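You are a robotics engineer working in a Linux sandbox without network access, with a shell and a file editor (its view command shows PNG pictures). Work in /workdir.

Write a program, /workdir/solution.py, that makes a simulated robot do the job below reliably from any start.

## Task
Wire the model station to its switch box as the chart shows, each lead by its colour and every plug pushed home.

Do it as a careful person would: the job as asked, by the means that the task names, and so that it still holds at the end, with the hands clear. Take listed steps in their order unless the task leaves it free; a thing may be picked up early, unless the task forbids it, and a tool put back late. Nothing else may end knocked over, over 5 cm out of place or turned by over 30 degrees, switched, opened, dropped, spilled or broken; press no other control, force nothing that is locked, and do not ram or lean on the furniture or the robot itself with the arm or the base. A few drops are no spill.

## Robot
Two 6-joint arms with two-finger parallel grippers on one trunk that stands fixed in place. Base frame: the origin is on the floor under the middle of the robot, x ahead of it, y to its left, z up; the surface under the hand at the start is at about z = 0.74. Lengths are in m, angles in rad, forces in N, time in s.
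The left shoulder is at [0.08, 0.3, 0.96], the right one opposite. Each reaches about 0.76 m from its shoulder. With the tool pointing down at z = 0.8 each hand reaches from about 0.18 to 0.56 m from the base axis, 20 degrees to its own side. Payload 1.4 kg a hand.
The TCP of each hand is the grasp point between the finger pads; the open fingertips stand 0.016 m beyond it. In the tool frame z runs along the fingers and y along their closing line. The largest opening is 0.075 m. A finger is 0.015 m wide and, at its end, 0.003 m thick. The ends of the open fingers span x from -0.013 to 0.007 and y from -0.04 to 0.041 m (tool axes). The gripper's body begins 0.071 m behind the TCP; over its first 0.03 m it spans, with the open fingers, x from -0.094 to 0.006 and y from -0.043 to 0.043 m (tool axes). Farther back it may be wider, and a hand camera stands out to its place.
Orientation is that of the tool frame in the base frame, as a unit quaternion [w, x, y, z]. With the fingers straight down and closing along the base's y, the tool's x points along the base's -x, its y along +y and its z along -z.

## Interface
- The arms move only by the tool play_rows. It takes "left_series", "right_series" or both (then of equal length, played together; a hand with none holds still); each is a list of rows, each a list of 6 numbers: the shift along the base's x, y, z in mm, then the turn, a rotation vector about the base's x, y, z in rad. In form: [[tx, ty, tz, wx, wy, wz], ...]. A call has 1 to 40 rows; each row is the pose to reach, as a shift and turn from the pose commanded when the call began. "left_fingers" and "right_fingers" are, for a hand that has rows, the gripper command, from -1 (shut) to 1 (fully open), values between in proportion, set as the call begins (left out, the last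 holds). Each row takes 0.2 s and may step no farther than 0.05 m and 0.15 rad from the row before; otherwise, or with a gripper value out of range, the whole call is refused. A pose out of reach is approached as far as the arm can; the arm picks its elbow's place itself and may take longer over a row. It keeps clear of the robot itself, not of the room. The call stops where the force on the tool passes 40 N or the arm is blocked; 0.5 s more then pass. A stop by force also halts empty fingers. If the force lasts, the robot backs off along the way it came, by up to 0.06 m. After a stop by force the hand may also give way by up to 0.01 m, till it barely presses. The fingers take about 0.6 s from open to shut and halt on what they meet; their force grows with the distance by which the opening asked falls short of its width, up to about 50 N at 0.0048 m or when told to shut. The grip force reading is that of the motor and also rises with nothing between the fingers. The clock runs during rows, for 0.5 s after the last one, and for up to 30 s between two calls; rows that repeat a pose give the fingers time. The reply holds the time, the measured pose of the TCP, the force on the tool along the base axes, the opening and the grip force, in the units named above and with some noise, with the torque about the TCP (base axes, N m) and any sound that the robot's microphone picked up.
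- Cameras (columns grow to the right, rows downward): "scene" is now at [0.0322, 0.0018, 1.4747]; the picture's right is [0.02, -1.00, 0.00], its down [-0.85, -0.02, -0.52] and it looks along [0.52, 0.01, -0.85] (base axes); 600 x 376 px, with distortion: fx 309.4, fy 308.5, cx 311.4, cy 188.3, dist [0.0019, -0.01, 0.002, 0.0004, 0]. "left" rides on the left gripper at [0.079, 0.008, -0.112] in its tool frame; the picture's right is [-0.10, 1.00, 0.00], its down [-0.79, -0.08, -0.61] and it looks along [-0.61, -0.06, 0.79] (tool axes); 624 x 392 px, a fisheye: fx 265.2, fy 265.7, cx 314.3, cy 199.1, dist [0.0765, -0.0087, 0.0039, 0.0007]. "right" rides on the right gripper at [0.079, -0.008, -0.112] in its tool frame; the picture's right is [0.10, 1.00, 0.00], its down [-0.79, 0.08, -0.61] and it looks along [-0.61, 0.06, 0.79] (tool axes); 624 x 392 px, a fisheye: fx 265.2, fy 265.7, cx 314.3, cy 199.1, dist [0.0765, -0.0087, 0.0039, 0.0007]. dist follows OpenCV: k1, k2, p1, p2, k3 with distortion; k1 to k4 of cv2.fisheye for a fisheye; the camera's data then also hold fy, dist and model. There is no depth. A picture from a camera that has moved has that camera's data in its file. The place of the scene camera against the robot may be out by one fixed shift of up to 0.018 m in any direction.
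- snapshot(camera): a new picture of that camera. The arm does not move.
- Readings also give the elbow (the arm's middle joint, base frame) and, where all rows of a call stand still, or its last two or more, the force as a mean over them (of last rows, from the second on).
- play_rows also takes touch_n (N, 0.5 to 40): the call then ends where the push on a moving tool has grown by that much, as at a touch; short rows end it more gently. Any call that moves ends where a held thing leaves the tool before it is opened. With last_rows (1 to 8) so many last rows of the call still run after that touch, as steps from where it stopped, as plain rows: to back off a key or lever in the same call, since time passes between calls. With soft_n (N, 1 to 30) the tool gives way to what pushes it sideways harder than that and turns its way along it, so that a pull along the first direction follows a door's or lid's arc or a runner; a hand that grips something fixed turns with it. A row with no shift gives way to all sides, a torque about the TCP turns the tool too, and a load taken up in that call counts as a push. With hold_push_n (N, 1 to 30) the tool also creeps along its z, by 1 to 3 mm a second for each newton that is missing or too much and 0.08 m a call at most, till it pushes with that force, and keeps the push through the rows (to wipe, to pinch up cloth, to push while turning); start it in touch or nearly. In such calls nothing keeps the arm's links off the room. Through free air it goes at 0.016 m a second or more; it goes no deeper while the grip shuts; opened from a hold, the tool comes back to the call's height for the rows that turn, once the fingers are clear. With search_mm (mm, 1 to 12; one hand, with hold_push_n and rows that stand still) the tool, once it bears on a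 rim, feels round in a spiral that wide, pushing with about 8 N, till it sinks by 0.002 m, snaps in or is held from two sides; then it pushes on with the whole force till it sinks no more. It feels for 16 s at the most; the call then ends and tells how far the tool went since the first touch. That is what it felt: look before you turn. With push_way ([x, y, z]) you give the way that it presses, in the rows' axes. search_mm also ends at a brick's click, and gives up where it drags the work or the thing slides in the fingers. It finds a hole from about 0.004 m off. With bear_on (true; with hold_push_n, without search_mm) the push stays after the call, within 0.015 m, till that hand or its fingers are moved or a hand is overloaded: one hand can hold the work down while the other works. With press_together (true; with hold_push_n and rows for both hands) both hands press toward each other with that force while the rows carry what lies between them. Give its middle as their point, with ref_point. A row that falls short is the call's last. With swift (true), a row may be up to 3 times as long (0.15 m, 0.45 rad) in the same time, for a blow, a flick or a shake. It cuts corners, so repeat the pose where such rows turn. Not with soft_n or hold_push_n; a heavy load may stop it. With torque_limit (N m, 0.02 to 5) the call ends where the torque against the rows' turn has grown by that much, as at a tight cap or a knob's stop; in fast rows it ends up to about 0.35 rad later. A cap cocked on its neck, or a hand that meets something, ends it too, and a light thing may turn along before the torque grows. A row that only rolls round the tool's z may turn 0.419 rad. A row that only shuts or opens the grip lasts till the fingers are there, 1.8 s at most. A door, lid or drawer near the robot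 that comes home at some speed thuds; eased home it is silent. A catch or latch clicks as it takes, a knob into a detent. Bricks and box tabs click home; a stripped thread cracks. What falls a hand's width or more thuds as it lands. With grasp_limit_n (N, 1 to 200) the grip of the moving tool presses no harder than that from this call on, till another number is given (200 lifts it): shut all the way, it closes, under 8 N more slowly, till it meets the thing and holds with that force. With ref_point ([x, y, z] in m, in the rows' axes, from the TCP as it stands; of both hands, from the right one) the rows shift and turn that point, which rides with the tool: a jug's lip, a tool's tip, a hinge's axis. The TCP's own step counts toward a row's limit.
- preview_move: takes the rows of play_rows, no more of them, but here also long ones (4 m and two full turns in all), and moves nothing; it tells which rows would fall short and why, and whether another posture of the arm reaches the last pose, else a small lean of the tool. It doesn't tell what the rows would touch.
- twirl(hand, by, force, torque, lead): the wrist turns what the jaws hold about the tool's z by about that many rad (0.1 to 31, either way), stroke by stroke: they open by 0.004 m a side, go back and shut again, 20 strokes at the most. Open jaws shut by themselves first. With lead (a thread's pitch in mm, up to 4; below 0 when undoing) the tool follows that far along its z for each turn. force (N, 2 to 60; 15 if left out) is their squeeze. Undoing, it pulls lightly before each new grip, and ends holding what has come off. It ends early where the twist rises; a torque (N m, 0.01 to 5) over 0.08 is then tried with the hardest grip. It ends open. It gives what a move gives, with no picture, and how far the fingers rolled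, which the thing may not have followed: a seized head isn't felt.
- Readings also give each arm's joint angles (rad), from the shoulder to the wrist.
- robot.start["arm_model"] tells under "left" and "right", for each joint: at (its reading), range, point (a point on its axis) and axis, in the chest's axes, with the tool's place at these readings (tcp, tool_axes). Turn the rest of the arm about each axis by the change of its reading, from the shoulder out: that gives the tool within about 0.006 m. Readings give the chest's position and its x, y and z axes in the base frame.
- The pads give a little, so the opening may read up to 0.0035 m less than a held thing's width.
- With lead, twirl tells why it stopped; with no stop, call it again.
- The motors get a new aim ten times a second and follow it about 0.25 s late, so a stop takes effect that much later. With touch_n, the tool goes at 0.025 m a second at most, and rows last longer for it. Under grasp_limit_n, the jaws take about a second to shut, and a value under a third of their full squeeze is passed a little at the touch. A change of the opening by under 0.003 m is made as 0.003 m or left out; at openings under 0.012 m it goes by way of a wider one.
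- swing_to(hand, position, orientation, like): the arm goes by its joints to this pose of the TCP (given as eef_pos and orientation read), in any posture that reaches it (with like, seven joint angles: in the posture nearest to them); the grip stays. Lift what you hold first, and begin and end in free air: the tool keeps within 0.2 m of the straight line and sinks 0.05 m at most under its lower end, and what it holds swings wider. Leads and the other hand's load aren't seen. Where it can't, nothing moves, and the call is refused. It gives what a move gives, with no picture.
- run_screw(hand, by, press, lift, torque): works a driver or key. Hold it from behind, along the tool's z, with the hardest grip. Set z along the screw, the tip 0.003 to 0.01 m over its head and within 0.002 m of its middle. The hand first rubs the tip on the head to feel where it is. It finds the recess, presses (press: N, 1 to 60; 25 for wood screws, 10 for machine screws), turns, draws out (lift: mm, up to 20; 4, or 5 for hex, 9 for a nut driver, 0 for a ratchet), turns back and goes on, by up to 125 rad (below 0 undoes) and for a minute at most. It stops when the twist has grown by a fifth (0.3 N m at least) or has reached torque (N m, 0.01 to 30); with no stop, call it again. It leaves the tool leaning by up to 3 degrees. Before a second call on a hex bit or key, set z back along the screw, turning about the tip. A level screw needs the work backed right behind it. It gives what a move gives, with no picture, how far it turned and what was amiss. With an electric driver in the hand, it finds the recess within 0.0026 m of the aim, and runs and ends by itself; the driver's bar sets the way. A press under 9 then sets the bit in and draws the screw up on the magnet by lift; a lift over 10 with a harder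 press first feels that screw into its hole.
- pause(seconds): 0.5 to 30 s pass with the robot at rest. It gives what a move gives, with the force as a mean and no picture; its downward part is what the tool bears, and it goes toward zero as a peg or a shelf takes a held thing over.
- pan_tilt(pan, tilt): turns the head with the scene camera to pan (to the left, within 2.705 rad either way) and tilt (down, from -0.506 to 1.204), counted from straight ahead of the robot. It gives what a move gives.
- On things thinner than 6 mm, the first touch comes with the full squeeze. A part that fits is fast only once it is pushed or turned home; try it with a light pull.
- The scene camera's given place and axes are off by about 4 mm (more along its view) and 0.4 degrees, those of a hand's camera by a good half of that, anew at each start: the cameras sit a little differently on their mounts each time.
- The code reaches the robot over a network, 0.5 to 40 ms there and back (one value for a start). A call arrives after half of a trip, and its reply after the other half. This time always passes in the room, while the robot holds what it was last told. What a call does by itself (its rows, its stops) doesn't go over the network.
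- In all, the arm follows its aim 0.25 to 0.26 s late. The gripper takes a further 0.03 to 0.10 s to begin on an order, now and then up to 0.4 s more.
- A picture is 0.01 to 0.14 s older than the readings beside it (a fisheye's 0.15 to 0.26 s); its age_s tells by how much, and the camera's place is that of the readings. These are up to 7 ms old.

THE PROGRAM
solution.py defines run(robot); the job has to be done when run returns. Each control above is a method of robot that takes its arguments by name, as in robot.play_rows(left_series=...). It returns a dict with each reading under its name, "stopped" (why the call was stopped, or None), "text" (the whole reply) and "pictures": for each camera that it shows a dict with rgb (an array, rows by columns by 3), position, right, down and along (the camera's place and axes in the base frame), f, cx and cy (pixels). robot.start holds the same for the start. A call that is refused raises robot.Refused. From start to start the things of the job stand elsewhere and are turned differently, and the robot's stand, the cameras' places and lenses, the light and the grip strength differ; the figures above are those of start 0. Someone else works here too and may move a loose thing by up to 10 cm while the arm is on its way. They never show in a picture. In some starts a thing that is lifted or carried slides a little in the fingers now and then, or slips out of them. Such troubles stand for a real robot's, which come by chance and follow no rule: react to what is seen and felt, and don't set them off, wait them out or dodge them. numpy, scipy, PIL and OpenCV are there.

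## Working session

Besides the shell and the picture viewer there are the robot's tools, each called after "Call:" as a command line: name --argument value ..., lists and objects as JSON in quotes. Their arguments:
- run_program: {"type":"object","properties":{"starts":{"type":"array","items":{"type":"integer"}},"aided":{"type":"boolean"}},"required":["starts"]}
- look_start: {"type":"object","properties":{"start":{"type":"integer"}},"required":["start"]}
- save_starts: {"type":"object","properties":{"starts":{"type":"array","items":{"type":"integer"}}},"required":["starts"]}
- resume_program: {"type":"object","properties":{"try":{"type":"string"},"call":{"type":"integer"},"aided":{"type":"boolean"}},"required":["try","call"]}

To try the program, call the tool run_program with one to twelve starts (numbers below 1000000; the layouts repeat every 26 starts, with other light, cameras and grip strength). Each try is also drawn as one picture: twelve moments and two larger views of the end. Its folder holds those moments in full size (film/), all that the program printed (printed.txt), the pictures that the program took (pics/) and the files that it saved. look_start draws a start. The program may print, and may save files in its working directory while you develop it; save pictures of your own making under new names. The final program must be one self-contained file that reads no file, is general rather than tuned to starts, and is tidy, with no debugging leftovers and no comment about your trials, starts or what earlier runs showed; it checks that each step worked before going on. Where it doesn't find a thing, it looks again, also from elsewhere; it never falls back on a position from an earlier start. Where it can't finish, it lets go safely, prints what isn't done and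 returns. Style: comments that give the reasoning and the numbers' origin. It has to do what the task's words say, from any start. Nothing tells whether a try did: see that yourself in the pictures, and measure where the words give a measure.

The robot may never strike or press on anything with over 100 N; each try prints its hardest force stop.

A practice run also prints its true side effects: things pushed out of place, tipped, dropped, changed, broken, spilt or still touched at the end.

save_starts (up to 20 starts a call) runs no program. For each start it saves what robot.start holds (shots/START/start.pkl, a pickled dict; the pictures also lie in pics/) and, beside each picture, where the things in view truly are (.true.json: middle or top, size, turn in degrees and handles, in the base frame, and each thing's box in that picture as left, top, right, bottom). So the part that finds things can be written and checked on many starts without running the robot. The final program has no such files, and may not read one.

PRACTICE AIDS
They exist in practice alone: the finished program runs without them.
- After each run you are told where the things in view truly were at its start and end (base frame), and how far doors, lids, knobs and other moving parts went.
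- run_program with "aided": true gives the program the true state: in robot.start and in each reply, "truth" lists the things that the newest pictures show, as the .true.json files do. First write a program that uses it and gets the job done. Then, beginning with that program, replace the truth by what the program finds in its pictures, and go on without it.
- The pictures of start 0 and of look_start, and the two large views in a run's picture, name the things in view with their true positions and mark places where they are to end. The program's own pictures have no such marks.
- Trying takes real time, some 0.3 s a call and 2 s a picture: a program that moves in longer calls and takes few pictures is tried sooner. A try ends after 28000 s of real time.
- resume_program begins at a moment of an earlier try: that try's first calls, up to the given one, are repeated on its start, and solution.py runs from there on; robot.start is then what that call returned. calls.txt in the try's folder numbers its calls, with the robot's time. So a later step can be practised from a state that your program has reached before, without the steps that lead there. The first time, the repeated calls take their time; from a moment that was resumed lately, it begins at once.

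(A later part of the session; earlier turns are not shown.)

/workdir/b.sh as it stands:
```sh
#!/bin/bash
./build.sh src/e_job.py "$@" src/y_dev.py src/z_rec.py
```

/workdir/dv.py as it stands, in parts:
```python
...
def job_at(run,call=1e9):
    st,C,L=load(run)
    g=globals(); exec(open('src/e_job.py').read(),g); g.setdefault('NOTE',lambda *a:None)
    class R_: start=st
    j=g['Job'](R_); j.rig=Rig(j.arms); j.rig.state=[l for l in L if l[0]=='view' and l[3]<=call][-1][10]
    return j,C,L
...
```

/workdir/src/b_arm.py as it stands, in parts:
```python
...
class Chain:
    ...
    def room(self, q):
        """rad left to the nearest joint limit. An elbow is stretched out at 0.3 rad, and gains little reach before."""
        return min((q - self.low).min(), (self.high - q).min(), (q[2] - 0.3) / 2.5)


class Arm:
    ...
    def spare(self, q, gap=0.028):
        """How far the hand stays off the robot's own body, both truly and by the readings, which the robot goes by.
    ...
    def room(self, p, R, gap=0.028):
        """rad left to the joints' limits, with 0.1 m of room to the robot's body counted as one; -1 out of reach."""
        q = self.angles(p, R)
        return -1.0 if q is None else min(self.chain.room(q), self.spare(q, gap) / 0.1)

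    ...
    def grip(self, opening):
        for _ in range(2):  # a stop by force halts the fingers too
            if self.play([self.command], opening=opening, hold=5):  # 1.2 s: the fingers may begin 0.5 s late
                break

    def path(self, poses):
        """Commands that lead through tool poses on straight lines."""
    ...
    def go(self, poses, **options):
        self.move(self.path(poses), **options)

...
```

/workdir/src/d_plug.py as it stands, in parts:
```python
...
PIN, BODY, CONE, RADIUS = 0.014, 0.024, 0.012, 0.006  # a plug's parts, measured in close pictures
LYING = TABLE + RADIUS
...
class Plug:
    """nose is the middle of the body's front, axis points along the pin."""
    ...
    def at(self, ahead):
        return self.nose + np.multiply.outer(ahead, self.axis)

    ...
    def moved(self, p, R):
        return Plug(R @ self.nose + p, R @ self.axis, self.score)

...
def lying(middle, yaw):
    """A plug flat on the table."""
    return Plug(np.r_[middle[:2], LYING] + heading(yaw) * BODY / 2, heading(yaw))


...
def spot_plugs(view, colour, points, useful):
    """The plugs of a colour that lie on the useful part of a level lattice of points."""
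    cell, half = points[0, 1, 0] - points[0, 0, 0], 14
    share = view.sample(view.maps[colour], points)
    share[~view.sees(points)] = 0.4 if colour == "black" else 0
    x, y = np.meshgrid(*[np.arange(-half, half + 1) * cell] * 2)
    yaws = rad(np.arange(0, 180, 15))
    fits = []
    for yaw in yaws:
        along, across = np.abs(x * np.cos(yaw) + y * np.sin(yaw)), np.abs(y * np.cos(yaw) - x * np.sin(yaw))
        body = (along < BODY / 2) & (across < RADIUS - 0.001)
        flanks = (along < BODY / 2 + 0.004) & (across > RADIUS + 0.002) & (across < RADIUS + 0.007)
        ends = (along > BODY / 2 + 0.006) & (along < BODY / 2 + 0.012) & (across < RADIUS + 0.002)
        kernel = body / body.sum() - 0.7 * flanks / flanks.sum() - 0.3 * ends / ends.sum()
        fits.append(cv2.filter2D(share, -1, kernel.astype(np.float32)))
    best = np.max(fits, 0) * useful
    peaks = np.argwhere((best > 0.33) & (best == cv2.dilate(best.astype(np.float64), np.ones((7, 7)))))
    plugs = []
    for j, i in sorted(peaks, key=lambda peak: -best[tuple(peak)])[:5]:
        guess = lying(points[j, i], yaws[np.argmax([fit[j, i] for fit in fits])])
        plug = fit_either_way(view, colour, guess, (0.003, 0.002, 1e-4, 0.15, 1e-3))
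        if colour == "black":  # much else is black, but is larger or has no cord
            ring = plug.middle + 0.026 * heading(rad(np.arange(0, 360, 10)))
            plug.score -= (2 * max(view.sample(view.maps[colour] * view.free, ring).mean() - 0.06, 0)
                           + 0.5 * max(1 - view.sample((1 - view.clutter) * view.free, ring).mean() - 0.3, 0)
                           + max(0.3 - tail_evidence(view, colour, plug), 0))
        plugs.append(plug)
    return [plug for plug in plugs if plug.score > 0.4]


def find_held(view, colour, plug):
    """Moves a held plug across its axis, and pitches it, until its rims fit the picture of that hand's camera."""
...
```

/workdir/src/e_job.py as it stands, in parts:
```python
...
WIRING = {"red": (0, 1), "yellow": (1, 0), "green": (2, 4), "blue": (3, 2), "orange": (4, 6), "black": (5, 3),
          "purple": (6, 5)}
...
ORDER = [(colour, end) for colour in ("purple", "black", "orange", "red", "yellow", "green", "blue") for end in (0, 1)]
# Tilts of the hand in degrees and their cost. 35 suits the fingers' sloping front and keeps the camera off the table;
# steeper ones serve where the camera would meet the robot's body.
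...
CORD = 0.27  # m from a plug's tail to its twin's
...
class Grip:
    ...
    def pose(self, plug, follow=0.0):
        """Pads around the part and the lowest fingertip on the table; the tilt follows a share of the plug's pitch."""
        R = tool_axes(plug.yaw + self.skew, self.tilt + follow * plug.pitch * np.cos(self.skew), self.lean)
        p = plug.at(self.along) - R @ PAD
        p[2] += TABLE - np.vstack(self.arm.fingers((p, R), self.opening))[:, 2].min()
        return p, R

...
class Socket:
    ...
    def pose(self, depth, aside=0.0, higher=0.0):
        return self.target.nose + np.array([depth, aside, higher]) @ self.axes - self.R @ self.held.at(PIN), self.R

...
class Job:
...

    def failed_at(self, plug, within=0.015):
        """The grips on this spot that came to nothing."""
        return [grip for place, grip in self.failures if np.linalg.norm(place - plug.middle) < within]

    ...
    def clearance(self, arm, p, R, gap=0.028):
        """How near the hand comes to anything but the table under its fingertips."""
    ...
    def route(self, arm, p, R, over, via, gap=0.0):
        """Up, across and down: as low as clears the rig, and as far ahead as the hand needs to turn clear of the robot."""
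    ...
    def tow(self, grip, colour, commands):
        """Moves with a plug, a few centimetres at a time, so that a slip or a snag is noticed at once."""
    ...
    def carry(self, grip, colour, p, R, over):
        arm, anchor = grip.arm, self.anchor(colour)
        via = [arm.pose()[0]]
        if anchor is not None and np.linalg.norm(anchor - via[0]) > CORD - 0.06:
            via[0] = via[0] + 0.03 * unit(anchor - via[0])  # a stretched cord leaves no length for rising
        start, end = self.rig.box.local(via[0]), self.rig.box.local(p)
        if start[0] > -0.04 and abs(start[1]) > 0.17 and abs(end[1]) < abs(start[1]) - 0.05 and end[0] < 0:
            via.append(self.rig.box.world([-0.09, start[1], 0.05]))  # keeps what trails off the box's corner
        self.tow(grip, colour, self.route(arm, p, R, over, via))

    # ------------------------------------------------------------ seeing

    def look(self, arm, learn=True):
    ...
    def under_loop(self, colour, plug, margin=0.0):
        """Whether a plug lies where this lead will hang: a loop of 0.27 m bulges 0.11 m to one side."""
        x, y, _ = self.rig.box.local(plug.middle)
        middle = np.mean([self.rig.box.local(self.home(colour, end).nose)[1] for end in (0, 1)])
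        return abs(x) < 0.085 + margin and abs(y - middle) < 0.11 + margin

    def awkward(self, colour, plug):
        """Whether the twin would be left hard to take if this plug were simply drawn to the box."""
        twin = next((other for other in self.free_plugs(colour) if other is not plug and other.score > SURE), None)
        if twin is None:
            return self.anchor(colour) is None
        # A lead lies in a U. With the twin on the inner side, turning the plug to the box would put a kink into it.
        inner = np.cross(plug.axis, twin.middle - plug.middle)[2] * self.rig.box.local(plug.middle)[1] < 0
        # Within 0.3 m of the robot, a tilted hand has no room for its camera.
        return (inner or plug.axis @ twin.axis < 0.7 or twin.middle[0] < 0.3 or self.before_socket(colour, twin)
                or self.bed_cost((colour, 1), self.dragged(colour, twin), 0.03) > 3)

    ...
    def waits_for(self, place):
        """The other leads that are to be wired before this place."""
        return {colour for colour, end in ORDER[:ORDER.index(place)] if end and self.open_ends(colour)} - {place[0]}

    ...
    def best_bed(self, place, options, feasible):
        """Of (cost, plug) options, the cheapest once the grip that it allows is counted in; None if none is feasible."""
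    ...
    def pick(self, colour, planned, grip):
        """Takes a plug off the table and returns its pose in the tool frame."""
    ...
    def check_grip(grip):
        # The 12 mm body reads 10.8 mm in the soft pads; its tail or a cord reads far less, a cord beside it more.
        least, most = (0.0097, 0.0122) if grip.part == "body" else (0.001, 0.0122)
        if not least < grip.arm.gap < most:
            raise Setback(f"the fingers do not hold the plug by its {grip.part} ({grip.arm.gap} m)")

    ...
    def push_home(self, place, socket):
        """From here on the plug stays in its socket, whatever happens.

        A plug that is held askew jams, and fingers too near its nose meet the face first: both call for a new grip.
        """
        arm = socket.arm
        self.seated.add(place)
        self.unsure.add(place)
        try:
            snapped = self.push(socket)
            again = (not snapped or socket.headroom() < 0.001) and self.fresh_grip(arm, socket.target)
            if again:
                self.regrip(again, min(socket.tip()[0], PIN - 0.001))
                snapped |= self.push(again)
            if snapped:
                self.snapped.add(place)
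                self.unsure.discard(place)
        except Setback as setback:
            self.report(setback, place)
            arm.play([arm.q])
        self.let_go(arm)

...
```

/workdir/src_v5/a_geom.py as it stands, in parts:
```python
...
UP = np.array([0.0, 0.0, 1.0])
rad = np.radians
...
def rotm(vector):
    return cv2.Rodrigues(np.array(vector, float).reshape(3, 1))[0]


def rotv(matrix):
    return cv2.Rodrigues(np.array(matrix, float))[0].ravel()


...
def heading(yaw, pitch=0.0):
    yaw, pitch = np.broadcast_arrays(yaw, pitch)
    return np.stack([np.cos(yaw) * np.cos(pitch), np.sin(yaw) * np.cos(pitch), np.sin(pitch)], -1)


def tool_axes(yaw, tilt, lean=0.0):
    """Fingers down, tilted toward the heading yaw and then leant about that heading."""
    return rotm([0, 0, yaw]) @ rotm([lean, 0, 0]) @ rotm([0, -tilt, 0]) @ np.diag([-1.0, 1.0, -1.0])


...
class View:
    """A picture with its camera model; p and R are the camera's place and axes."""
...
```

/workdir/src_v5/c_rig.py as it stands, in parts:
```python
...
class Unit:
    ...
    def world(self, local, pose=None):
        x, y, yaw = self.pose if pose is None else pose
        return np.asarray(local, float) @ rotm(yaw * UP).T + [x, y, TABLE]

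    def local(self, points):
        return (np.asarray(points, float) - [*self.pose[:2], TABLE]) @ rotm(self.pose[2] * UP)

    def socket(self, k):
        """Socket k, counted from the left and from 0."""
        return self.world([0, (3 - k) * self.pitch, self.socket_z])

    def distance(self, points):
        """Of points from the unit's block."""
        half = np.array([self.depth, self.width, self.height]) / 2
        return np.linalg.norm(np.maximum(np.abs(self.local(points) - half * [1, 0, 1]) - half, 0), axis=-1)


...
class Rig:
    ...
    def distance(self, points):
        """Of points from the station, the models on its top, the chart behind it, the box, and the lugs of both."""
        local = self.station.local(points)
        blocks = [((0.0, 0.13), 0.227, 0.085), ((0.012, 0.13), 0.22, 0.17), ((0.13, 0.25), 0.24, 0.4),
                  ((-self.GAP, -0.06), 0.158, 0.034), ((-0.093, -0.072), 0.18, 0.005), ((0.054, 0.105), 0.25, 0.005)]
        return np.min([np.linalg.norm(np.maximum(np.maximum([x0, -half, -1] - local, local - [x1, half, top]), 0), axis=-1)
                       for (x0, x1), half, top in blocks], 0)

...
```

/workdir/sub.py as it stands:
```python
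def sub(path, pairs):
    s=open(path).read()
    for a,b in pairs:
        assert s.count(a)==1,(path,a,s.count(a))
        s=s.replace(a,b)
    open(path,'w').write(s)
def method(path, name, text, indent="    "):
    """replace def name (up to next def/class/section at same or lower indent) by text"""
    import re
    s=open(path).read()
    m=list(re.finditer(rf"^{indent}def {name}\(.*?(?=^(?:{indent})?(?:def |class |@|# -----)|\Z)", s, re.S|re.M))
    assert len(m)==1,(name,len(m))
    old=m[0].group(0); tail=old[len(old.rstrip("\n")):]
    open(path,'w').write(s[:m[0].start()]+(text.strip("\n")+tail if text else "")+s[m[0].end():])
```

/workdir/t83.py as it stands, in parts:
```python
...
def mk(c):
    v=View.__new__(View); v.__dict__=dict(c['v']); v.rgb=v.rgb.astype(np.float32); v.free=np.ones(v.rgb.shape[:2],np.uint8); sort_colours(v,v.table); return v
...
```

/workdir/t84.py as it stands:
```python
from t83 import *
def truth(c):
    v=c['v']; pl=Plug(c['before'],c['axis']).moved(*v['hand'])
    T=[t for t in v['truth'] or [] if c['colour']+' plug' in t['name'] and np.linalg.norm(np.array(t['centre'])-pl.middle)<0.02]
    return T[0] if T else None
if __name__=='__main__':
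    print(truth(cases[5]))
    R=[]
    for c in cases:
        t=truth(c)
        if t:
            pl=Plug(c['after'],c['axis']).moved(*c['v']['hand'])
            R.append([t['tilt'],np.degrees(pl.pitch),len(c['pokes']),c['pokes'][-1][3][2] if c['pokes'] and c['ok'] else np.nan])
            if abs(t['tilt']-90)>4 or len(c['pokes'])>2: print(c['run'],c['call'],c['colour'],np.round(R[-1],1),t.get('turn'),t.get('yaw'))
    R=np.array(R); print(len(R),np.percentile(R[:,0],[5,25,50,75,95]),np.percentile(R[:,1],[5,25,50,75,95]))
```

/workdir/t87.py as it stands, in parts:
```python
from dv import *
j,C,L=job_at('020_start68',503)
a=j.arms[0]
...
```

View /workdir/v/a.png

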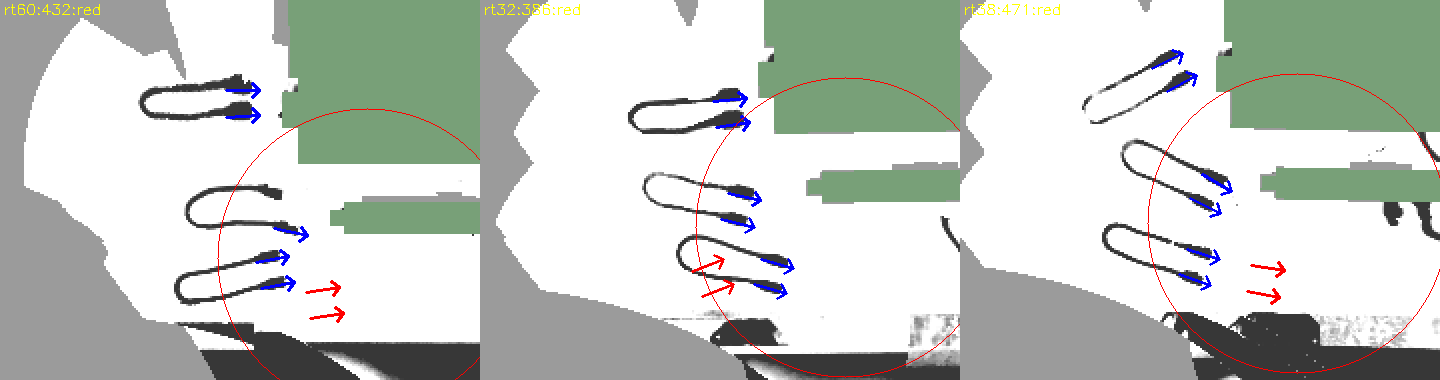

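```bash
cd /workdir && cat > e7.py <<'E'
from sub import *
sub('src/e_job.py',[
('''# Tilts of the hand in degrees''','''OUTWARD = {colour: 1 if box < 4 else -1 for colour, (box, _) in WIRING.items()}  # the side, as a sign of y, for each loop
# Tilts of the hand in degrees'''),
('''            via.append(self.rig.box.world([-0.09, start[1], 0.05]))  # keeps what trails off the box's corner
''','''            via.append(self.rig.box.world([-0.09, start[1], 0.05]))  # keeps what trails off the box's corner
        if anchor is not None and end[2] > 0.05 and self.outward(colour, via[0]) < 0.03:
            # A cord's slack stays on the side from which its plug comes to the station.
            via.append(self.rig.box.world([-0.03, self.rig.box.local(anchor)[1] + 0.15 * OUTWARD[colour], 0.05]))
'''),
('''    def failed_at(self''','''    def outward(self, colour, point):
        """How far a point lies beside a lead's socket on the box, toward where its loop should hang."""
        return OUTWARD[colour] * (self.rig.box.local(point) - self.rig.box.local(self.home(colour, 0).nose))[1]

    def failed_at(self'''),
('''        # Within 0.3 m of the robot, a tilted hand has no room for its camera.
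        return (inner or plug.axis''','''        # The black lead runs inward to the station; left as it lay, its loop would flip over onto the empty sockets.
        inner |= colour == "black"
        # Within 0.3 m of the robot, a tilted hand has no room for its camera.
        return (inner or plug.axis'''),
])
method('src/e_job.py','bed_cost','''
    def littered(self, colour, plug, behind, room):
        """The share of the table that other leads cover, around a plug and as far behind it."""
        line = plug.at(np.arange(-BODY - behind, room + 0.001, 0.006))
        area = line[:, None] + np.arange(-room, room + 0.001, 0.004)[:, None] * heading(plug.yaw + np.pi / 2)
        return View.pick(self.litter[colour], (area - self.ground[0, 0])[..., :2] / 0.003).mean()

    def bed_cost(self, place, plug, room):
        """What speaks against a plug's lying here: what else lies within room (m), loops to come, and failures."""
        colour, end = place
        return (30 * self.littered(colour, plug, room, room) + len(self.failed_at(plug, 0.04))
                + 10 * any(self.under_loop(other, plug) for other in self.waits_for(place))
                + 2 * end * (self.outward(colour, plug.middle) < 0.05))
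''')
method('src/e_job.py','hoist','''
    def draw_out(self, grip, colour, twin):
        """Draws a lead from under a cord that lies across it, which would else be thrown over or lifted along."""
        arm, R = grip.arm, grip.arm.pose()[1]
        if self.littered(colour, twin, 0.13, 0.02) > 0.03:
            for p in twin.at(np.array([-0.26, -0.22, -0.18])) + 0.08 * UP:
                if abs(twin.nose[1]) + 0.1 < abs(p[1]) < 0.58 and arm.room(p, R) > 0.07 and self.clearance(arm, p, R) > 0.02:
                    return self.tow(grip, colour, self.route(arm, p, R, 0.06, [arm.pose()[0]]))

    def hoist(self, grip, colour, socket, twin):
        """Hangs a lead from the held plug, which untwists it, and lays its other end where it can be taken well.

        The twin comes down on its pin and tips over toward the hand. It ends with its middle 39 mm from that spot, and
        with 0.7 of the heading that points away from the socket.
        """
        arm, home = grip.arm, socket.target

        def above(spot, higher=0.0):
            """With the hand 0.34 m high, the twin's pin hangs 15 mm above the table and 45 mm behind it."""
            p = spot + [0.045, 0, 0.34 - RADIUS + higher]
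            return next(((p, R) for R in (tool_axes(0, rad(35)), tool_axes(0, rad(55))) if arm.room(p, R) > 0.03), None)

        def footing(plug):
            return plug.middle + 0.039 * heading(plug.yaw / 0.7)

        options = []
        for x in np.arange(-0.1, 0.17, 0.02):
            for y in np.arange(-0.38, 0.39, 0.02):
                middle = self.rig.box.world([x, y, 0])
                plug = lying(middle, 0.7 * np.arctan2(*(middle - home.at(-0.08))[1::-1]))
                span = np.linalg.norm(plug.at(-BODY - CONE) - home.at(-BODY - CONE))
                if 0.1 < span < CORD - 0.045 and self.rig.distance(plug.at(np.array([PIN, -BODY - CONE]))).min() > 0.035:
                    options.append((self.bed_cost((colour, 1), plug, 0.036) + 2 * np.linalg.norm(middle - twin.middle), plug))
        bed = self.best_bed((colour, 1), options, lambda plug: above(footing(plug)))
        if bed is None:
            return twin
        self.draw_out(grip, colour, twin)
        top, R = above(footing(bed))
        # The twin goes round the box's end, and high enough to pass over the loops that hang there.
        corner = np.array([footing(bed)[0], max(twin.middle[1], footing(bed)[1], key=abs), LYING])
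        spots = [*np.linspace(twin.middle, corner, 5), footing(bed)]
        poses = list(filter(None, (above(spot, 0.05) or above(spot, 0.025) or above(spot) for spot in spots)))
        self.tow(grip, colour, arm.path(poses[:1]))
        arm.go(poses[1:] + [(top, R)], step=0.02, hold=6)
        end, turn = socket.pose(-0.026, 0, 0.07)[0], rotv(socket.R @ R.T)
        # Straight down at first, so that the pin has a footing before the cord draws sideways.
        poses = [(top + (end - top) * [across, across, down], rotm(across * turn) @ R)
                 for across, down in ((0, 0.16), (0.25, 0.26), (0.5, 0.42), (0.75, 0.65), (1, 1))]
        arm.go([pose for pose in poses if arm.room(*pose) > 0.02], step=0.015)
        self.lost_at[colour] = bed.middle
        self.check_grip(grip)
        return bed
''')
E
python e7.py && ./b.sh && python lint.py | grep -v unused
cat > t89.py <<'E'
from dv import *
j,C,L=job_at('020_start68',503)
a=j.arms[0]
for h in (0,.025,.05):
  for tilt in (35,55,70):
    print(h,tilt,[ (y,[round(x,2) for x in np.arange(.2,.65,.01) if a.room(np.array([x,y,1.08+h]),tool_axes(0,rad(tilt)))>.03][::1000]+[round(x,2) for x in np.arange(.2,.65,.01) if a.room(np.array([x,y,1.08+h]),tool_axes(0,rad(tilt)))>.03][-1:]) for y in (0,.15,.3)].__repr__().replace('np.float64',''))
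# stuck case
M={l[4]+1:l for l in L if l[0]=='move'}
for k,goal in ((502,a.pose(M[503][2])),(503,(np.array([.27,.45,.95]),tool_axes(0,0)))):
    a.q=M[k][3]; a.gap=.038 if k==502 else .075
    t=time.time(); cs=j.route(a,*goal,.09,[a.pose()[0]],.075); print(time.time()-t)
    print([(tuple(int(x*1000) for x in a.pose(q)[0]),round(float(a.spare(q,.075))*1000)) for q in cs])
p,R=a.pose()
for way in [p + rise * UP - (0.04 - rise) * R[:, 2] for rise in (0.04, 0.02, 0)]+[p+.03*UP+.04*heading(0.)]: print(a.room(way,R,.075))
E
python t89.py
```

```text
never used: []
0 35 [(0, [(0.2), (0.43)]), (0.15, [(0.2), (0.53)]), (0.3, [(0.21), (0.56)])]
0 55 [(0, [(0.2), (0.56)]), (0.15, [(0.2), (0.64)]), (0.3, [(0.27), (0.64)])]
0 70 [(0, [(0.2), (0.64)]), (0.15, [(0.21), (0.64)]), (0.3, [(0.29), (0.64)])]
0.025 35 [(0, [(0.27), (0.37)]), (0.15, [(0.2), (0.51)]), (0.3, [(0.21), (0.54)])]
0.025 55 [(0, [(0.21), (0.53)]), (0.15, [(0.2), (0.62)]), (0.3, [(0.27), (0.64)])]
0.025 70 [(0, [(0.21), (0.63)]), (0.15, [(0.21), (0.64)]), (0.3, [(0.29), (0.64)])]
0.05 35 [(0, []), (0.15, [(0.23), (0.48)]), (0.3, [(0.21), (0.51)])]
0.05 55 [(0, [(0.23), (0.5)]), (0.15, [(0.21), (0.6)]), (0.3, [(0.27), (0.63)])]
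0.05 70 [(0, [(0.22), (0.6)]), (0.15, [(0.22), (0.64)]), (0.3, [(0.29), (0.64)])]
0.06603026390075684
[((239, 338, 826), 28), ((269, 338, 829), 57), ((269, 337, 835), 61), ((269, 336, 840), 64), ((269, 335, 845), 50), ((269, 334, 850), 44), ((269, 333, 855), 55), ((269, 333, 860), 78), ((269, 332, 865), 72), ((246, 332, 865), 49), ((223, 332, 865), 26), ((223, 332, 865), 26)]
0.04930424690246582
[((216, 327, 844), 11), ((243, 327, 844), 36), ((269, 327, 844), 61), ((269, 352, 865), 54), ((269, 376, 886), 56), ((269, 401, 907), 69), ((269, 425, 928), 93), ((269, 449, 949), 122), ((269, 449, 949), 122)]
-0.11660561079345391
-0.06720288098946675
-0.014851143330172484
0.2318970139997499
```

```bash
cd /workdir && python - <<'E'
from sub import *
sub('src/e_job.py',[
('''            if snapped:
                self.snapped.add(place)''','''            if snapped or place in self.snapped:  # one that has stayed home does not snap a second time
                self.snapped.add(place)'''),
])
E
./b.sh && python lint.py | grep -v unused; cat > t90.py <<'E'
from t84 import *
R=[]
for c in cases:
    v=mk(c); t=truth(c)
    g=Plug(c['before'],c['axis']).moved(*v.hand); old=Plug(c['after'],c['axis']).moved(*v.hand)
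    ray=g.nose-v.p; ray-=v.hand[1][:,1]*(ray@v.hand[1][:,1]); g.nose=g.nose+ray*((old.nose-g.nose)@g.axis)/(ray@g.axis)
    pl=find_held(v,c['colour'],g); d=(pl.at(PIN)-old.at(PIN))*1000
    if c['ok']: R.append([*d[1:],*c['pokes'][-1][3][1:],len(c['pokes'])])
R=np.array(R)
print('old resid',R[:,2:4].mean(0),R[:,2:4].std(0),'new',(R[:,2:4]+R[:,:2]).mean(0),(R[:,2:4]+R[:,:2]).std(0))
print(R[(np.abs(R[:,:2]).max(1)>1.2)].round(1))
E
python t90.py; rm -rf src_v6; cp -r src src_v6
```

```text
never used: []
old resid [0.0993 0.1557] [1.3141 0.7786] new [0.0812 0.1684] [1.3386 0.673 ]
[[-0.1 -1.9  1.8  2.3  1. ]
 [ 0.  -2.4 -1.6  2.2  7. ]
 [-0.2 -2.2  2.6  1.5  1. ]
 [ 0.1 -1.4 -0.9  1.6  1. ]
 [-0.4 -1.7  1.   1.8  5. ]
 [-0.1 -1.8  0.3  0.5  1. ]
 [ 0.2  4.5  1.1 -3.9  4. ]
 [ 0.3 -2.2 -1.3  2.3  1. ]
 [ 1.6  2.4  0.8 -0.2  1. ]
 [-0.6 -2.5 -2.7  1.   1. ]
 [-0.7 -2.6 -1.6  1.9  3. ]
 [ 0.1  1.5  0.5 -0.2  1. ]
 [-0.1 -1.7 -0.9  0.2  1. ]
 [ 0.  -1.7 -0.   1.3  1. ]
 [ 0.3  2.1  0.8 -2.8  2. ]
 [ 0.4  2.   0.4 -1.1  1. ]
 [ 0.3  1.5 -0.1 -0.2  1. ]
 [ 0.1 -1.4 -0.2  0.5  1. ]
 [-0.1 -2.4  3.5  2.4 10. ]]
```

Call:
run_program --starts '[15,20,22,23,24,25,97,94,70,83,58,39]' --aided true

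```text
start 15: the program ran to its end; ended at 1415 s after 1036 calls; force stops 0; side effects: none; picture: runs/021_start15/film.png
truly, at the start (base frame, m): red lead middle [0.265, 0.202, 0.743]; red plug middle [0.239, 0.113, 0.746], turned 170.0 degrees; red plug middle [0.279, 0.111, 0.746], turned 2.0 degrees; yellow lead middle [0.277, 0.267, 0.744]; yellow plug middle [0.314, 0.183, 0.746], turned 37.0 degrees; yellow plug middle [0.347, 0.207, 0.746], turned 37.0 degrees; green lead middle [0.393, 0.275, 0.743]; green plug middle [0.404, 0.184, 0.746], turned -168.0 degrees; green plug middle [0.442, 0.197, 0.746], turned -167.0 degrees; blue lead middle [0.466, 0.356, 0.743]; blue plug middle [0.503, 0.272, 0.746], turned 40.0 degrees; blue plug middle [0.535, 0.295, 0.746], turned 65.0 degrees; orange lead middle [0.229, -0.328, 0.743]; orange plug middle [0.251, -0.239, 0.746], turned -21.0 degrees; orange plug middle [0.287, -0.257, 0.746], turned -17.0 degrees; black lead middle [0.348, -0.454, 0.743]
truly, at the end (base frame, m): red lead middle [0.372, 0.12, 0.774]; red plug middle [0.464, 0.074, 0.798], turned -89.0 degrees; red plug middle [0.359, 0.076, 0.758], turned 148.0 degrees; yellow lead middle [0.341, 0.109, 0.761]; yellow plug middle [0.359, 0.034, 0.758], turned 90.0 degrees; yellow plug middle [0.464, 0.136, 0.798], turned -90.0 degrees; green lead middle [0.375, -0.028, 0.778]; green plug middle [0.359, -0.008, 0.758], turned -93.0 degrees; green plug middle [0.464, -0.112, 0.798], turned -81.0 degrees; blue lead middle [0.344, 0.012, 0.771]; blue plug middle [0.464, 0.012, 0.798], turned 90.0 degrees; blue plug middle [0.359, -0.05, 0.758], turned -97.0 degrees; orange lead middle [0.345, -0.184, 0.773]; orange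 plug middle [0.464, -0.236, 0.798], turned -92.0 degrees; orange plug middle [0.359, -0.092, 0.758], turned -88.0 degrees; black lead middle [0.369, -0.127, 0.773]
643 yellow0: the cord is caught
!830 green1: the plug is not where it was
!seated 14 unsure set() missing set() 21 1036

start 20: the program ran to its end; ended at 1184 s after 869 calls; force stops 0; side effects: none; picture: runs/021_start20/film.png
truly, at the start (base frame, m): red lead middle [0.371, 0.228, 0.743]; red plug middle [0.335, 0.156, 0.746], turned 137.0 degrees; red plug middle [0.368, 0.134, 0.746], turned 22.0 degrees; yellow lead middle [0.41, 0.372, 0.743]; yellow plug middle [0.393, 0.277, 0.746], turned 6.0 degrees; yellow plug middle [0.432, 0.286, 0.746], turned 179.0 degrees; green lead middle [0.464, 0.374, 0.745]; green plug middle [0.476, 0.285, 0.746], turned -163.0 degrees; green plug middle [0.514, 0.295, 0.746], turned -161.0 degrees; blue lead middle [0.682, 0.359, 0.743]; blue plug middle [0.643, 0.275, 0.746], turned -9.0 degrees; blue plug middle [0.681, 0.266, 0.746], turned 15.0 degrees; orange lead middle [0.291, -0.411, 0.743]; orange plug middle [0.292, -0.319, 0.746], turned -5.0 degrees; orange plug middle [0.331, -0.328, 0.746], turned -4.0 degrees; black lead middle [0.36, -0.306, 0.743]
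truly, at the end (base frame, m): red lead middle [0.403, 0.11, 0.765]; red plug middle [0.514, 0.074, 0.798], turned -88.0 degrees; red plug middle [0.409, 0.076, 0.758], turned 90.0 degrees; yellow lead middle [0.39, 0.107, 0.771]; yellow plug middle [0.514, 0.136, 0.798], turned 90.0 degrees; yellow plug middle [0.409, 0.034, 0.758], turned 92.0 degrees; green lead middle [0.424, -0.029, 0.776]; green plug middle [0.409, -0.008, 0.758], turned 93.0 degrees; green plug middle [0.514, -0.112, 0.798], turned 88.0 degrees; blue lead middle [0.391, 0.009, 0.764]; blue plug middle [0.409, -0.05, 0.758], turned 85.0 degrees; blue plug middle [0.514, 0.012, 0.798], turned -81.0 degrees; orange lead middle [0.394, -0.185, 0.77]; orange plug middle [0.409, -0.092, 0.758], turned 83.0 degrees; orange plug middle [0.514, -0.236, 0.798], turned 92.0 degrees; black lead middle [0.401, -0.113, 0.767]
!seated 14 unsure set() missing set() 15 869

start 22: the program ran to its end; ended at 1102 s after 833 calls; force stops 0; side effects: none; picture: runs/021_start22/film.png
truly, at the start (base frame, m): red lead middle [0.367, 0.447, 0.743]; red plug middle [0.32, 0.368, 0.746], turned 157.0 degrees; red plug middle [0.358, 0.355, 0.746], turned 123.0 degrees; yellow lead middle [0.399, 0.366, 0.743]; yellow plug middle [0.394, 0.272, 0.746], turned 20.0 degrees; yellow plug middle [0.432, 0.284, 0.746], turned -177.0 degrees; green lead middle [0.534, 0.41, 0.743]; green plug middle [0.479, 0.336, 0.746], turned 149.0 degrees; green plug middle [0.516, 0.32, 0.746], turned 150.0 degrees; blue lead middle [0.656, 0.38, 0.743]; blue plug middle [0.662, 0.288, 0.746], turned 20.0 degrees; blue plug middle [0.7, 0.299, 0.746], turned 44.0 degrees; orange lead middle [0.293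, -0.337, 0.743]; orange plug middle [0.333, -0.255, 0.746], turned -31.0 degrees; orange plug middle [0.365, -0.28, 0.746], turned -31.0 degrees; black lead middle [0.43, -0.329, 0.743]
truly, at the end (base frame, m): red lead middle [0.401, 0.16, 0.767]; red plug middle [0.409, 0.126, 0.758], turned -91.0 degrees; red plug middle [0.514, 0.124, 0.798], turned 92.0 degrees; yellow lead middle [0.394, 0.165, 0.764]; yellow plug middle [0.409, 0.084, 0.758], turned 93.0 degrees; yellow plug middle [0.514, 0.186, 0.798], turned -91.0 degrees; green lead middle [0.426, 0.023, 0.777]; green plug middle [0.409, 0.042, 0.758], turned -105.0 degrees; green plug middle [0.514, -0.062, 0.798], turned 89.0 degrees; blue lead middle [0.391, 0.058, 0.765]; blue plug middle [0.409, 0.0, 0.758], turned 90.0 degrees; blue plug middle [0.514, 0.062, 0.798], turned -88.0 degrees; orange lead middle [0.395, -0.135, 0.766]; orange plug middle [0.409, -0.042, 0.758], turned -87.0 degrees; orange plug middle [0.514, -0.186, 0.798], turned 91.0 degrees; black lead middle [0.411, -0.073, 0.77]
!seated 14 unsure set() missing set() 14 833

start 23: the program ran to its end; ended at 1445 s after 1046 calls; force stops 0; side effects: none; picture: runs/021_start23/film.png
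truly, at the start (base frame, m): red lead middle [0.337, 0.284, 0.743]; red plug middle [0.303, 0.198, 0.746], turned 165.0 degrees; red plug middle [0.343, 0.192, 0.746], turned -3.0 degrees; yellow lead middle [0.462, 0.314, 0.743]; yellow plug middle [0.433, 0.226, 0.746], turned -2.0 degrees; yellow plug middle [0.473, 0.222, 0.746], turned 158.0 degrees; green lead middle [0.51, 0.386, 0.743]; green plug middle [0.492, 0.296, 0.746], turned 174.0 degrees; green plug middle [0.532, 0.297, 0.746], turned 174.0 degrees; blue lead middle [0.66, 0.429, 0.743]; blue plug middle [0.63, 0.342, 0.746], turned -3.0 degrees; blue plug middle [0.669, 0.337, 0.746], turned 22.0 degrees; orange lead middle [0.372, -0.322, 0.743]; orange plug middle [0.343, -0.235, 0.746], turned 14.0 degrees; orange plug middle [0.383, -0.23, 0.746], turned 14.0 degrees; black lead middle [0.523, -0.46, 0.743]
truly, at the end (base frame, m): red lead middle [0.413, 0.109, 0.771]; red plug middle [0.514, 0.124, 0.798], turned -90.0 degrees; red plug middle [0.409, 0.126, 0.758], turned 101.0 degrees; yellow lead middle [0.387, 0.155, 0.772]; yellow plug middle [0.407, 0.084, 0.757], turned 99.0 degrees; yellow plug middle [0.514, 0.186, 0.798], turned 123.0 degrees; green lead middle [0.424, 0.022, 0.777]; green plug middle [0.409, 0.042, 0.758], turned -147.0 degrees; green plug middle [0.514, -0.062, 0.798], turned 109.0 degrees; blue lead middle [0.391, 0.058, 0.764]; blue plug middle [0.409, 0.0, 0.758], turned 90.0 degrees; blue plug middle [0.514, 0.062, 0.798], turned -85.0 degrees; orange lead middle [0.395, -0.135, 0.766]; orange plug middle [0.409, -0.042, 0.758], turned -9.0 degrees; orange plug middle [0.514, -0.186, 0.798], turned -136.0 degrees; black lead middle [0.414, -0.075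, 0.77]
!93 purple0: the fingers do not hold the plug by its body (0.0 m)
!seated 14 unsure set() missing set() 18 1046

start 24: the program ran to its end; ended at 1298 s after 963 calls; force stops 1, the hardest at 40 N; side effects: none; picture: runs/021_start24/film.png
truly, at the start (base frame, m): red lead middle [0.362, 0.264, 0.743]; red plug middle [0.329, 0.178, 0.746], turned 166.0 degrees; red plug middle [0.369, 0.172, 0.746], turned -2.0 degrees; yellow lead middle [0.412, 0.421, 0.743]; yellow plug middle [0.395, 0.33, 0.746], turned 6.0 degrees; yellow plug middle [0.435, 0.332, 0.746], turned 164.0 degrees; green lead middle [0.496, 0.347, 0.743]; green plug middle [0.48, 0.256, 0.746], turned 176.0 degrees; green plug middle [0.52, 0.258, 0.746], turned 176.0 degrees; blue lead middle [0.687, 0.375, 0.743]; blue plug middle [0.643, 0.294, 0.746], turned -12.0 degrees; blue plug middle [0.682, 0.283, 0.746], turned 12.0 degrees; orange lead middle [0.337, -0.292, 0.743]; orange plug middle [0.337, -0.2, 0.746], turned -4.0 degrees; orange plug middle [0.376, -0.208, 0.746], turned -4.0 degrees; black lead middle [0.505, -0.322, 0.743]
truly, at the end (base frame, m): red lead middle [0.413, 0.109, 0.77]; red plug middle [0.514, 0.124, 0.798], turned -90.0 degrees; red plug middle [0.409, 0.126, 0.758], turned 92.0 degrees; yellow lead middle [0.409, 0.114, 0.779]; yellow plug middle [0.407, 0.084, 0.758], turned 85.0 degrees; yellow plug middle [0.514, 0.186, 0.798], turned -103.0 degrees; green lead middle [0.417, 0.025, 0.777]; green plug middle [0.409, 0.042, 0.758], turned 92.0 degrees; green plug middle [0.514, -0.062, 0.798], turned 33.0 degrees; blue lead middle [0.395, 0.027, 0.778]; blue plug middle [0.514, 0.062, 0.798], turned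 90.0 degrees; blue plug middle [0.409, 0.0, 0.758], turned 89.0 degrees; orange lead middle [0.395, -0.135, 0.767]; orange plug middle [0.409, -0.042, 0.758], turned 87.0 degrees; orange plug middle [0.514, -0.186, 0.798], turned 92.0 degrees; black lead middle [0.414, -0.075, 0.771]
 reach
!809 blue0: the fingers do not hold the plug by its body (0.0096 m)
!seated 14 unsure set() missing set() 17 963

start 25: the program ran to its end; ended at 2403 s after 1378 calls; force stops 1, the hardest at 40 N; side effects: none; picture: runs/021_start25/film.png
truly, at the start (base frame, m): red lead middle [0.295, 0.239, 0.743]; red plug middle [0.288, 0.15, 0.746], turned 177.0 degrees; red plug middle [0.328, 0.15, 0.746], turned 79.0 degrees; yellow lead middle [0.336, 0.312, 0.743]; yellow plug middle [0.289, 0.233, 0.746], turned -17.0 degrees; yellow plug middle [0.327, 0.22, 0.746], turned 9.0 degrees; green lead middle [0.43, 0.307, 0.743]; green plug middle [0.436, 0.215, 0.746], turned -171.0 degrees; green plug middle [0.474, 0.226, 0.746], turned -170.0 degrees; blue lead middle [0.65, 0.27, 0.743]; blue plug middle [0.625, 0.181, 0.746], turned 1.0 degrees; blue plug middle [0.665, 0.179, 0.746], turned 25.0 degrees; orange lead middle [0.323, -0.306, 0.744]; orange plug middle [0.293, -0.233, 0.746], turned 32.0 degrees; orange plug middle [0.327, -0.212, 0.746], turned 35.0 degrees; black lead middle [0.32, -0.425, 0.743]
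truly, at the end (base frame, m): red lead middle [0.352, 0.039, 0.773]; red plug middle [0.359, 0.076, 0.758], turned -104.0 degrees; red plug middle [0.464, 0.074, 0.798], turned 93.0 degrees; yellow lead middle [0.357, 0.064, 0.779]; yellow plug middle [0.359, 0.034, 0.758], turned 89.0 degrees; yellow plug middle [0.464, 0.136, 0.798], turned 101.0 degrees; green lead middle [0.37, -0.021, 0.779]; green plug middle [0.359, -0.008, 0.758], turned 92.0 degrees; green plug middle [0.464, -0.112, 0.798], turned 129.0 degrees; blue lead middle [0.65, 0.27, 0.743]; orange lead middle [0.344, -0.18, 0.764]; orange plug middle [0.359, -0.092, 0.758], turned 88.0 degrees; orange plug middle [0.464, -0.236, 0.798], turned -88.0 degrees; black lead middle [0.36, -0.122, 0.769]; black plug middle [0.359, -0.134, 0.758], turned 85.0 degrees; black plug middle [0.464, -0.05, 0.798], turned -89.0 degrees
 in sight
!1300 blue0: no free plug in sight
!1334 blue0: no free plug in sight
!1368 blue0: no free plug in sight
!CAP

start 97: the program ran to its end; ended at 1498 s after 1048 calls; force stops 0; side effects: none; picture: runs/021_start97/film.png
truly, at the start (base frame, m): red lead middle [0.243, 0.25, 0.743]; red plug middle [0.195, 0.171, 0.746], turned 155.0 degrees; red plug middle [0.233, 0.158, 0.746], turned -13.0 degrees; yellow lead middle [0.36, 0.377, 0.743]; yellow plug middle [0.306, 0.302, 0.746], turned -10.0 degrees; yellow plug middle [0.343, 0.286, 0.746], turned 166.0 degrees; green lead middle [0.335, 0.287, 0.743]; green plug middle [0.286, 0.21, 0.746], turned 148.0 degrees; green plug middle [0.323, 0.196, 0.746], turned 103.0 degrees; blue lead middle [0.448, 0.36, 0.743]; blue plug middle [0.441, 0.268, 0.746], turned 12.0 degrees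; blue plug middle [0.48, 0.273, 0.746], turned 36.0 degrees; orange lead middle [0.26, -0.505, 0.743]; orange plug middle [0.236, -0.416, 0.746], turned 10.0 degrees; orange plug middle [0.276, -0.414, 0.746], turned 10.0 degrees; black lead middle [0.362, -0.427, 0.743]
truly, at the end (base frame, m): red lead middle [0.293, 0.09, 0.765]; red plug middle [0.414, 0.074, 0.798], turned 91.0 degrees; red plug middle [0.309, 0.076, 0.758], turned 134.0 degrees; yellow lead middle [0.289, 0.105, 0.762]; yellow plug middle [0.309, 0.034, 0.758], turned -90.0 degrees; yellow plug middle [0.414, 0.136, 0.798], turned 92.0 degrees; green lead middle [0.305, -0.087, 0.783]; green plug middle [0.414, -0.112, 0.798], turned 89.0 degrees; green plug middle [0.309, -0.008, 0.758], turned 88.0 degrees; blue lead middle [0.294, 0.013, 0.766]; blue plug middle [0.414, 0.012, 0.798], turned 90.0 degrees; blue plug middle [0.309, -0.05, 0.758], turned -90.0 degrees; orange lead middle [0.294, -0.178, 0.777]; orange plug middle [0.414, -0.236, 0.798], turned 90.0 degrees; orange plug middle [0.309, -0.092, 0.758], turned -85.0 degrees; black lead middle [0.316, -0.128, 0.776]
!851 blue0: the arm was stopped
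!seated 14 unsure set() missing set() 17 1048

start 94: the program ran to its end; ended at 1960 s after 1279 calls; force stops 0; side effects: none; picture: runs/021_start94/film.png
truly, at the start (base frame, m): red lead middle [0.195, 0.453, 0.743]; red plug middle [0.192, 0.361, 0.746], turned -175.0 degrees; red plug middle [0.232, 0.368, 0.746], turned 17.0 degrees; yellow lead middle [0.28, 0.39, 0.743]; yellow plug middle [0.297, 0.3, 0.746], turned 27.0 degrees; yellow plug middle [0.333, 0.315, 0.746], turned -176.0 degrees; green lead middle [0.4, 0.435, 0.743]; green plug middle [0.375, 0.347, 0.746], turned 170.0 degrees; green plug middle [0.415, 0.344, 0.746], turned 170.0 degrees; blue lead middle [0.528, 0.468, 0.743]; orange lead middle [0.226, -0.243, 0.743]; orange plug middle [0.203, -0.154, 0.746], turned 10.0 degrees; orange plug middle [0.243, -0.153, 0.746], turned 10.0 degrees; black lead middle [0.313, -0.382, 0.743]; black plug middle [0.309, -0.289, 0.746], turned 165.0 degrees; black plug middle [0.348, -0.296, 0.746], turned 160.0 degrees
truly, at the end (base frame, m): red lead middle [0.312, 0.154, 0.772]; red plug middle [0.414, 0.174, 0.798], turned -89.0 degrees; red plug middle [0.309, 0.176, 0.758], turned 94.0 degrees; yellow lead middle [0.297, 0.224, 0.767]; yellow plug middle [0.297, 0.116, 0.746], turned -155.0 degrees; yellow plug middle [0.414, 0.236, 0.798], turned 95.0 degrees; green lead middle [0.324, 0.076, 0.776]; green plug middle [0.309, 0.092, 0.758], turned 92.0 degrees; green plug middle [0.414, -0.012, 0.798], turned 91.0 degrees; blue lead middle [0.293, 0.112, 0.763]; blue plug middle [0.309, 0.05, 0.758], turned -90.0 degrees; blue plug middle [0.414, 0.112, 0.798], turned 93.0 degrees; orange lead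 middle [0.294, -0.08, 0.772]; orange plug middle [0.414, -0.136, 0.798], turned 89.0 degrees; orange plug middle [0.309, 0.008, 0.758], turned 69.0 degrees; black lead middle [0.313, -0.024, 0.77]
ellow0: the fingers do not hold the plug by its body (0.0011 m)
!seated 14 unsure {('yellow', 0)} missing set() 16 1279

start 70: the program ran to its end; ended at 1218 s after 900 calls; force stops 1, the hardest at 40 N; side effects: none; picture: runs/021_start70/film.png
truly, at the start (base frame, m): red lead middle [0.296, 0.158, 0.743]; red plug middle [0.269, 0.069, 0.746], turned 169.0 degrees; red plug middle [0.309, 0.066, 0.746], turned 1.0 degrees; yellow lead middle [0.374, 0.224, 0.743]; yellow plug middle [0.348, 0.135, 0.746], turned 0.0 degrees; yellow plug middle [0.387, 0.132, 0.746], turned 157.0 degrees; green lead middle [0.496, 0.159, 0.743]; green plug middle [0.43, 0.096, 0.746], turned 139.0 degrees; green plug middle [0.463, 0.073, 0.746], turned 140.0 degrees; blue lead middle [0.643, 0.215, 0.743]; blue plug middle [0.629, 0.124, 0.746], turned 7.0 degrees; blue plug middle [0.669, 0.127, 0.746], turned 32.0 degrees; orange lead middle [0.317, -0.465, 0.743]; orange plug middle [0.294, -0.376, 0.746], turned 10.0 degrees; orange plug middle [0.334, -0.374, 0.746], turned 12.0 degrees; black lead middle [0.332, -0.53, 0.744]
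truly, at the end (base frame, m): red lead middle [0.35, 0.004, 0.785]; red plug middle [0.359, -0.024, 0.758], turned -97.0 degrees; red plug middle [0.464, -0.026, 0.798], turned 94.0 degrees; yellow lead middle [0.338, 0.002, 0.781]; yellow plug middle [0.359, -0.066, 0.758], turned 100.0 degrees; yellow plug middle [0.464, 0.036, 0.798], turned -106.0 degrees; green lead middle [0.368, -0.131, 0.79]; green plug middle [0.359, -0.108, 0.758], turned 91.0 degrees; green plug middle [0.464, -0.212, 0.798], turned -89.0 degrees; blue lead middle [0.342, -0.089, 0.765]; blue plug middle [0.359, -0.15, 0.758], turned -91.0 degrees; blue plug middle [0.464, -0.088, 0.798], turned 37.0 degrees; orange lead middle [0.345, -0.285, 0.766]; orange plug middle [0.359, -0.192, 0.758], turned -85.0 degrees; orange plug middle [0.464, -0.336, 0.798], turned 76.0 degrees; black lead middle [0.362, -0.223, 0.771]
!746 blue0: the fingers do not hold the plug by its body (0.0 m)
!seated 14 unsure set() missing set() 17 900

start 83: the program ran to its end; ended at 1276 s after 929 calls; force stops 3, the hardest at 40 N; side effects: none; picture: runs/021_start83/film.png
truly, at the start (base frame, m): red lead middle [0.271, 0.421, 0.743]; red plug middle [0.268, 0.329, 0.746], turned -175.0 degrees; red plug middle [0.308, 0.336, 0.746], turned 15.0 degrees; yellow lead middle [0.324, 0.351, 0.744]; yellow plug middle [0.303, 0.263, 0.746], turned -1.0 degrees; yellow plug middle [0.343, 0.261, 0.746], turned 154.0 degrees; green lead middle [0.411, 0.451, 0.743]; green plug middle [0.434, 0.362, 0.746], turned -160.0 degrees; green plug middle [0.469, 0.38, 0.746], turned -160.0 degrees; blue lead middle [0.563, 0.463, 0.743]; blue plug middle [0.548, 0.372, 0.746],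 turned 7.0 degrees; blue plug middle [0.588, 0.375, 0.746], turned 32.0 degrees; orange lead middle [0.261, -0.231, 0.743]; orange plug middle [0.266, -0.139, 0.746], turned -8.0 degrees; orange plug middle [0.304, -0.15, 0.746], turned -8.0 degrees; black lead middle [0.422, -0.35, 0.743]
truly, at the end (base frame, m): red lead middle [0.363, 0.216, 0.761]; red plug middle [0.464, 0.174, 0.798], turned 82.0 degrees; red plug middle [0.359, 0.176, 0.758], turned -102.0 degrees; yellow lead middle [0.34, 0.212, 0.764]; yellow plug middle [0.359, 0.134, 0.758], turned -92.0 degrees; yellow plug middle [0.464, 0.236, 0.798], turned -92.0 degrees; green lead middle [0.375, 0.072, 0.778]; green plug middle [0.359, 0.092, 0.758], turned 93.0 degrees; green plug middle [0.464, -0.012, 0.798], turned 85.0 degrees; blue lead middle [0.34, 0.108, 0.765]; blue plug middle [0.359, 0.05, 0.758], turned 91.0 degrees; blue plug middle [0.464, 0.112, 0.798], turned -90.0 degrees; orange lead middle [0.345, -0.083, 0.762]; orange plug middle [0.359, 0.008, 0.758], turned -87.0 degrees; orange plug middle [0.464, -0.136, 0.798], turned 91.0 degrees; black lead middle [0.367, -0.026, 0.773]
!477 red0: the arm was stopped
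!seated 14 unsure set() missing set() 17 929

start 58: the program ran to its end; ended at 1161 s after 855 calls; force stops 0; side effects: none; picture: runs/021_start58/film.png
truly, at the start (base frame, m): red lead middle [0.227, 0.361, 0.743]; red plug middle [0.241, 0.269, 0.746], turned -166.0 degrees; red plug middle [0.278, 0.284, 0.746], turned 26.0 degrees; yellow lead middle [0.284, 0.27, 0.745]; yellow plug middle [0.241, 0.19, 0.746], turned -15.0 degrees; yellow plug middle [0.279, 0.178, 0.746], turned -6.0 degrees; green lead middle [0.383, 0.319, 0.743]; green plug middle [0.34, 0.238, 0.746], turned 158.0 degrees; green plug middle [0.379, 0.227, 0.746], turned 159.0 degrees; blue lead middle [0.5, 0.334, 0.743]; blue plug middle [0.486, 0.243, 0.746], turned 8.0 degrees; blue plug middle [0.526, 0.245, 0.746], turned 32.0 degrees; orange lead middle [0.295, -0.299, 0.743]; orange plug middle [0.228, -0.272, 0.746], turned 30.0 degrees; orange plug middle [0.255, -0.193, 0.746], turned -159.0 degrees; black lead middle [0.35, -0.427, 0.743]
truly, at the end (base frame, m): red lead middle [0.348, 0.107, 0.764]; red plug middle [0.359, 0.076, 0.758], turned 92.0 degrees; red plug middle [0.464, 0.074, 0.798], turned -92.0 degrees; yellow lead middle [0.344, 0.115, 0.769]; yellow plug middle [0.464, 0.136, 0.798], turned 86.0 degrees; yellow plug middle [0.359, 0.034, 0.758], turned -92.0 degrees; green lead middle [0.349, -0.078, 0.777]; green plug middle [0.359, -0.008, 0.758], turned 119.0 degrees; green plug middle [0.464, -0.112, 0.798], turned 98.0 degrees; blue lead middle [0.343, 0.012, 0.764]; blue plug middle [0.359, -0.05, 0.758], turned 86.0 degrees; blue plug middle [0.464, 0.012, 0.798], turned 87.0 degrees; orange lead middle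 [0.345, -0.182, 0.778]; orange plug middle [0.464, -0.236, 0.798], turned 92.0 degrees; orange plug middle [0.359, -0.092, 0.758], turned -71.0 degrees; black lead middle [0.364, -0.124, 0.771]
!seated 14 unsure set() missing set() 14 855

start 39: the program ran to its end; ended at 1125 s after 832 calls; force stops 0; side effects: none; picture: runs/021_start39/film.png
truly, at the start (base frame, m): red lead middle [0.356, 0.362, 0.749]; red plug middle [0.299, 0.292, 0.746], turned 146.0 degrees; red plug middle [0.333, 0.272, 0.746], turned 147.0 degrees; yellow lead middle [0.317, 0.452, 0.743]; yellow plug middle [0.354, 0.367, 0.746], turned 39.0 degrees; yellow plug middle [0.386, 0.391, 0.746], turned 137.0 degrees; green lead middle [0.439, 0.461, 0.743]; green plug middle [0.463, 0.372, 0.746], turned -159.0 degrees; green plug middle [0.498, 0.391, 0.746], turned -159.0 degrees; blue plug middle [0.715, 0.387, 0.746], turned 27.0 degrees; orange lead middle [0.27, -0.224, 0.743]; orange plug middle [0.292, -0.135, 0.746], turned -25.0 degrees; orange plug middle [0.328, -0.153, 0.746], turned -22.0 degrees; black lead middle [0.414, -0.303, 0.743]; black plug middle [0.403, -0.211, 0.746], turned 169.0 degrees; black plug middle [0.443, -0.215, 0.746], turned 163.0 degrees
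truly, at the end (base frame, m): red lead middle [0.42, 0.21, 0.783]; red plug middle [0.514, 0.224, 0.798], turned -90.0 degrees; red plug middle [0.409, 0.226, 0.758], turned 92.0 degrees; yellow lead middle [0.388, 0.257, 0.772]; yellow plug middle [0.409, 0.184, 0.758], turned 92.0 degrees; yellow plug middle [0.514, 0.286, 0.798], turned -104.0 degrees; green lead middle [0.424, 0.122, 0.777]; green plug middle [0.409, 0.142, 0.758], turned 92.0 degrees; green plug middle [0.514, 0.038, 0.798], turned 125.0 degrees; blue lead middle [0.39, 0.158, 0.768]; blue plug middle [0.409, 0.1, 0.758], turned 90.0 degrees; blue plug middle [0.514, 0.162, 0.798], turned -90.0 degrees; orange lead middle [0.395, -0.035, 0.767]; orange plug middle [0.409, 0.058, 0.758], turned -87.0 degrees; orange plug middle [0.514, -0.086, 0.798], turned -91.0 degrees; black lead middle [0.412, 0.026, 0.77]
!seated 14 unsure set() missing set() 14 832
```

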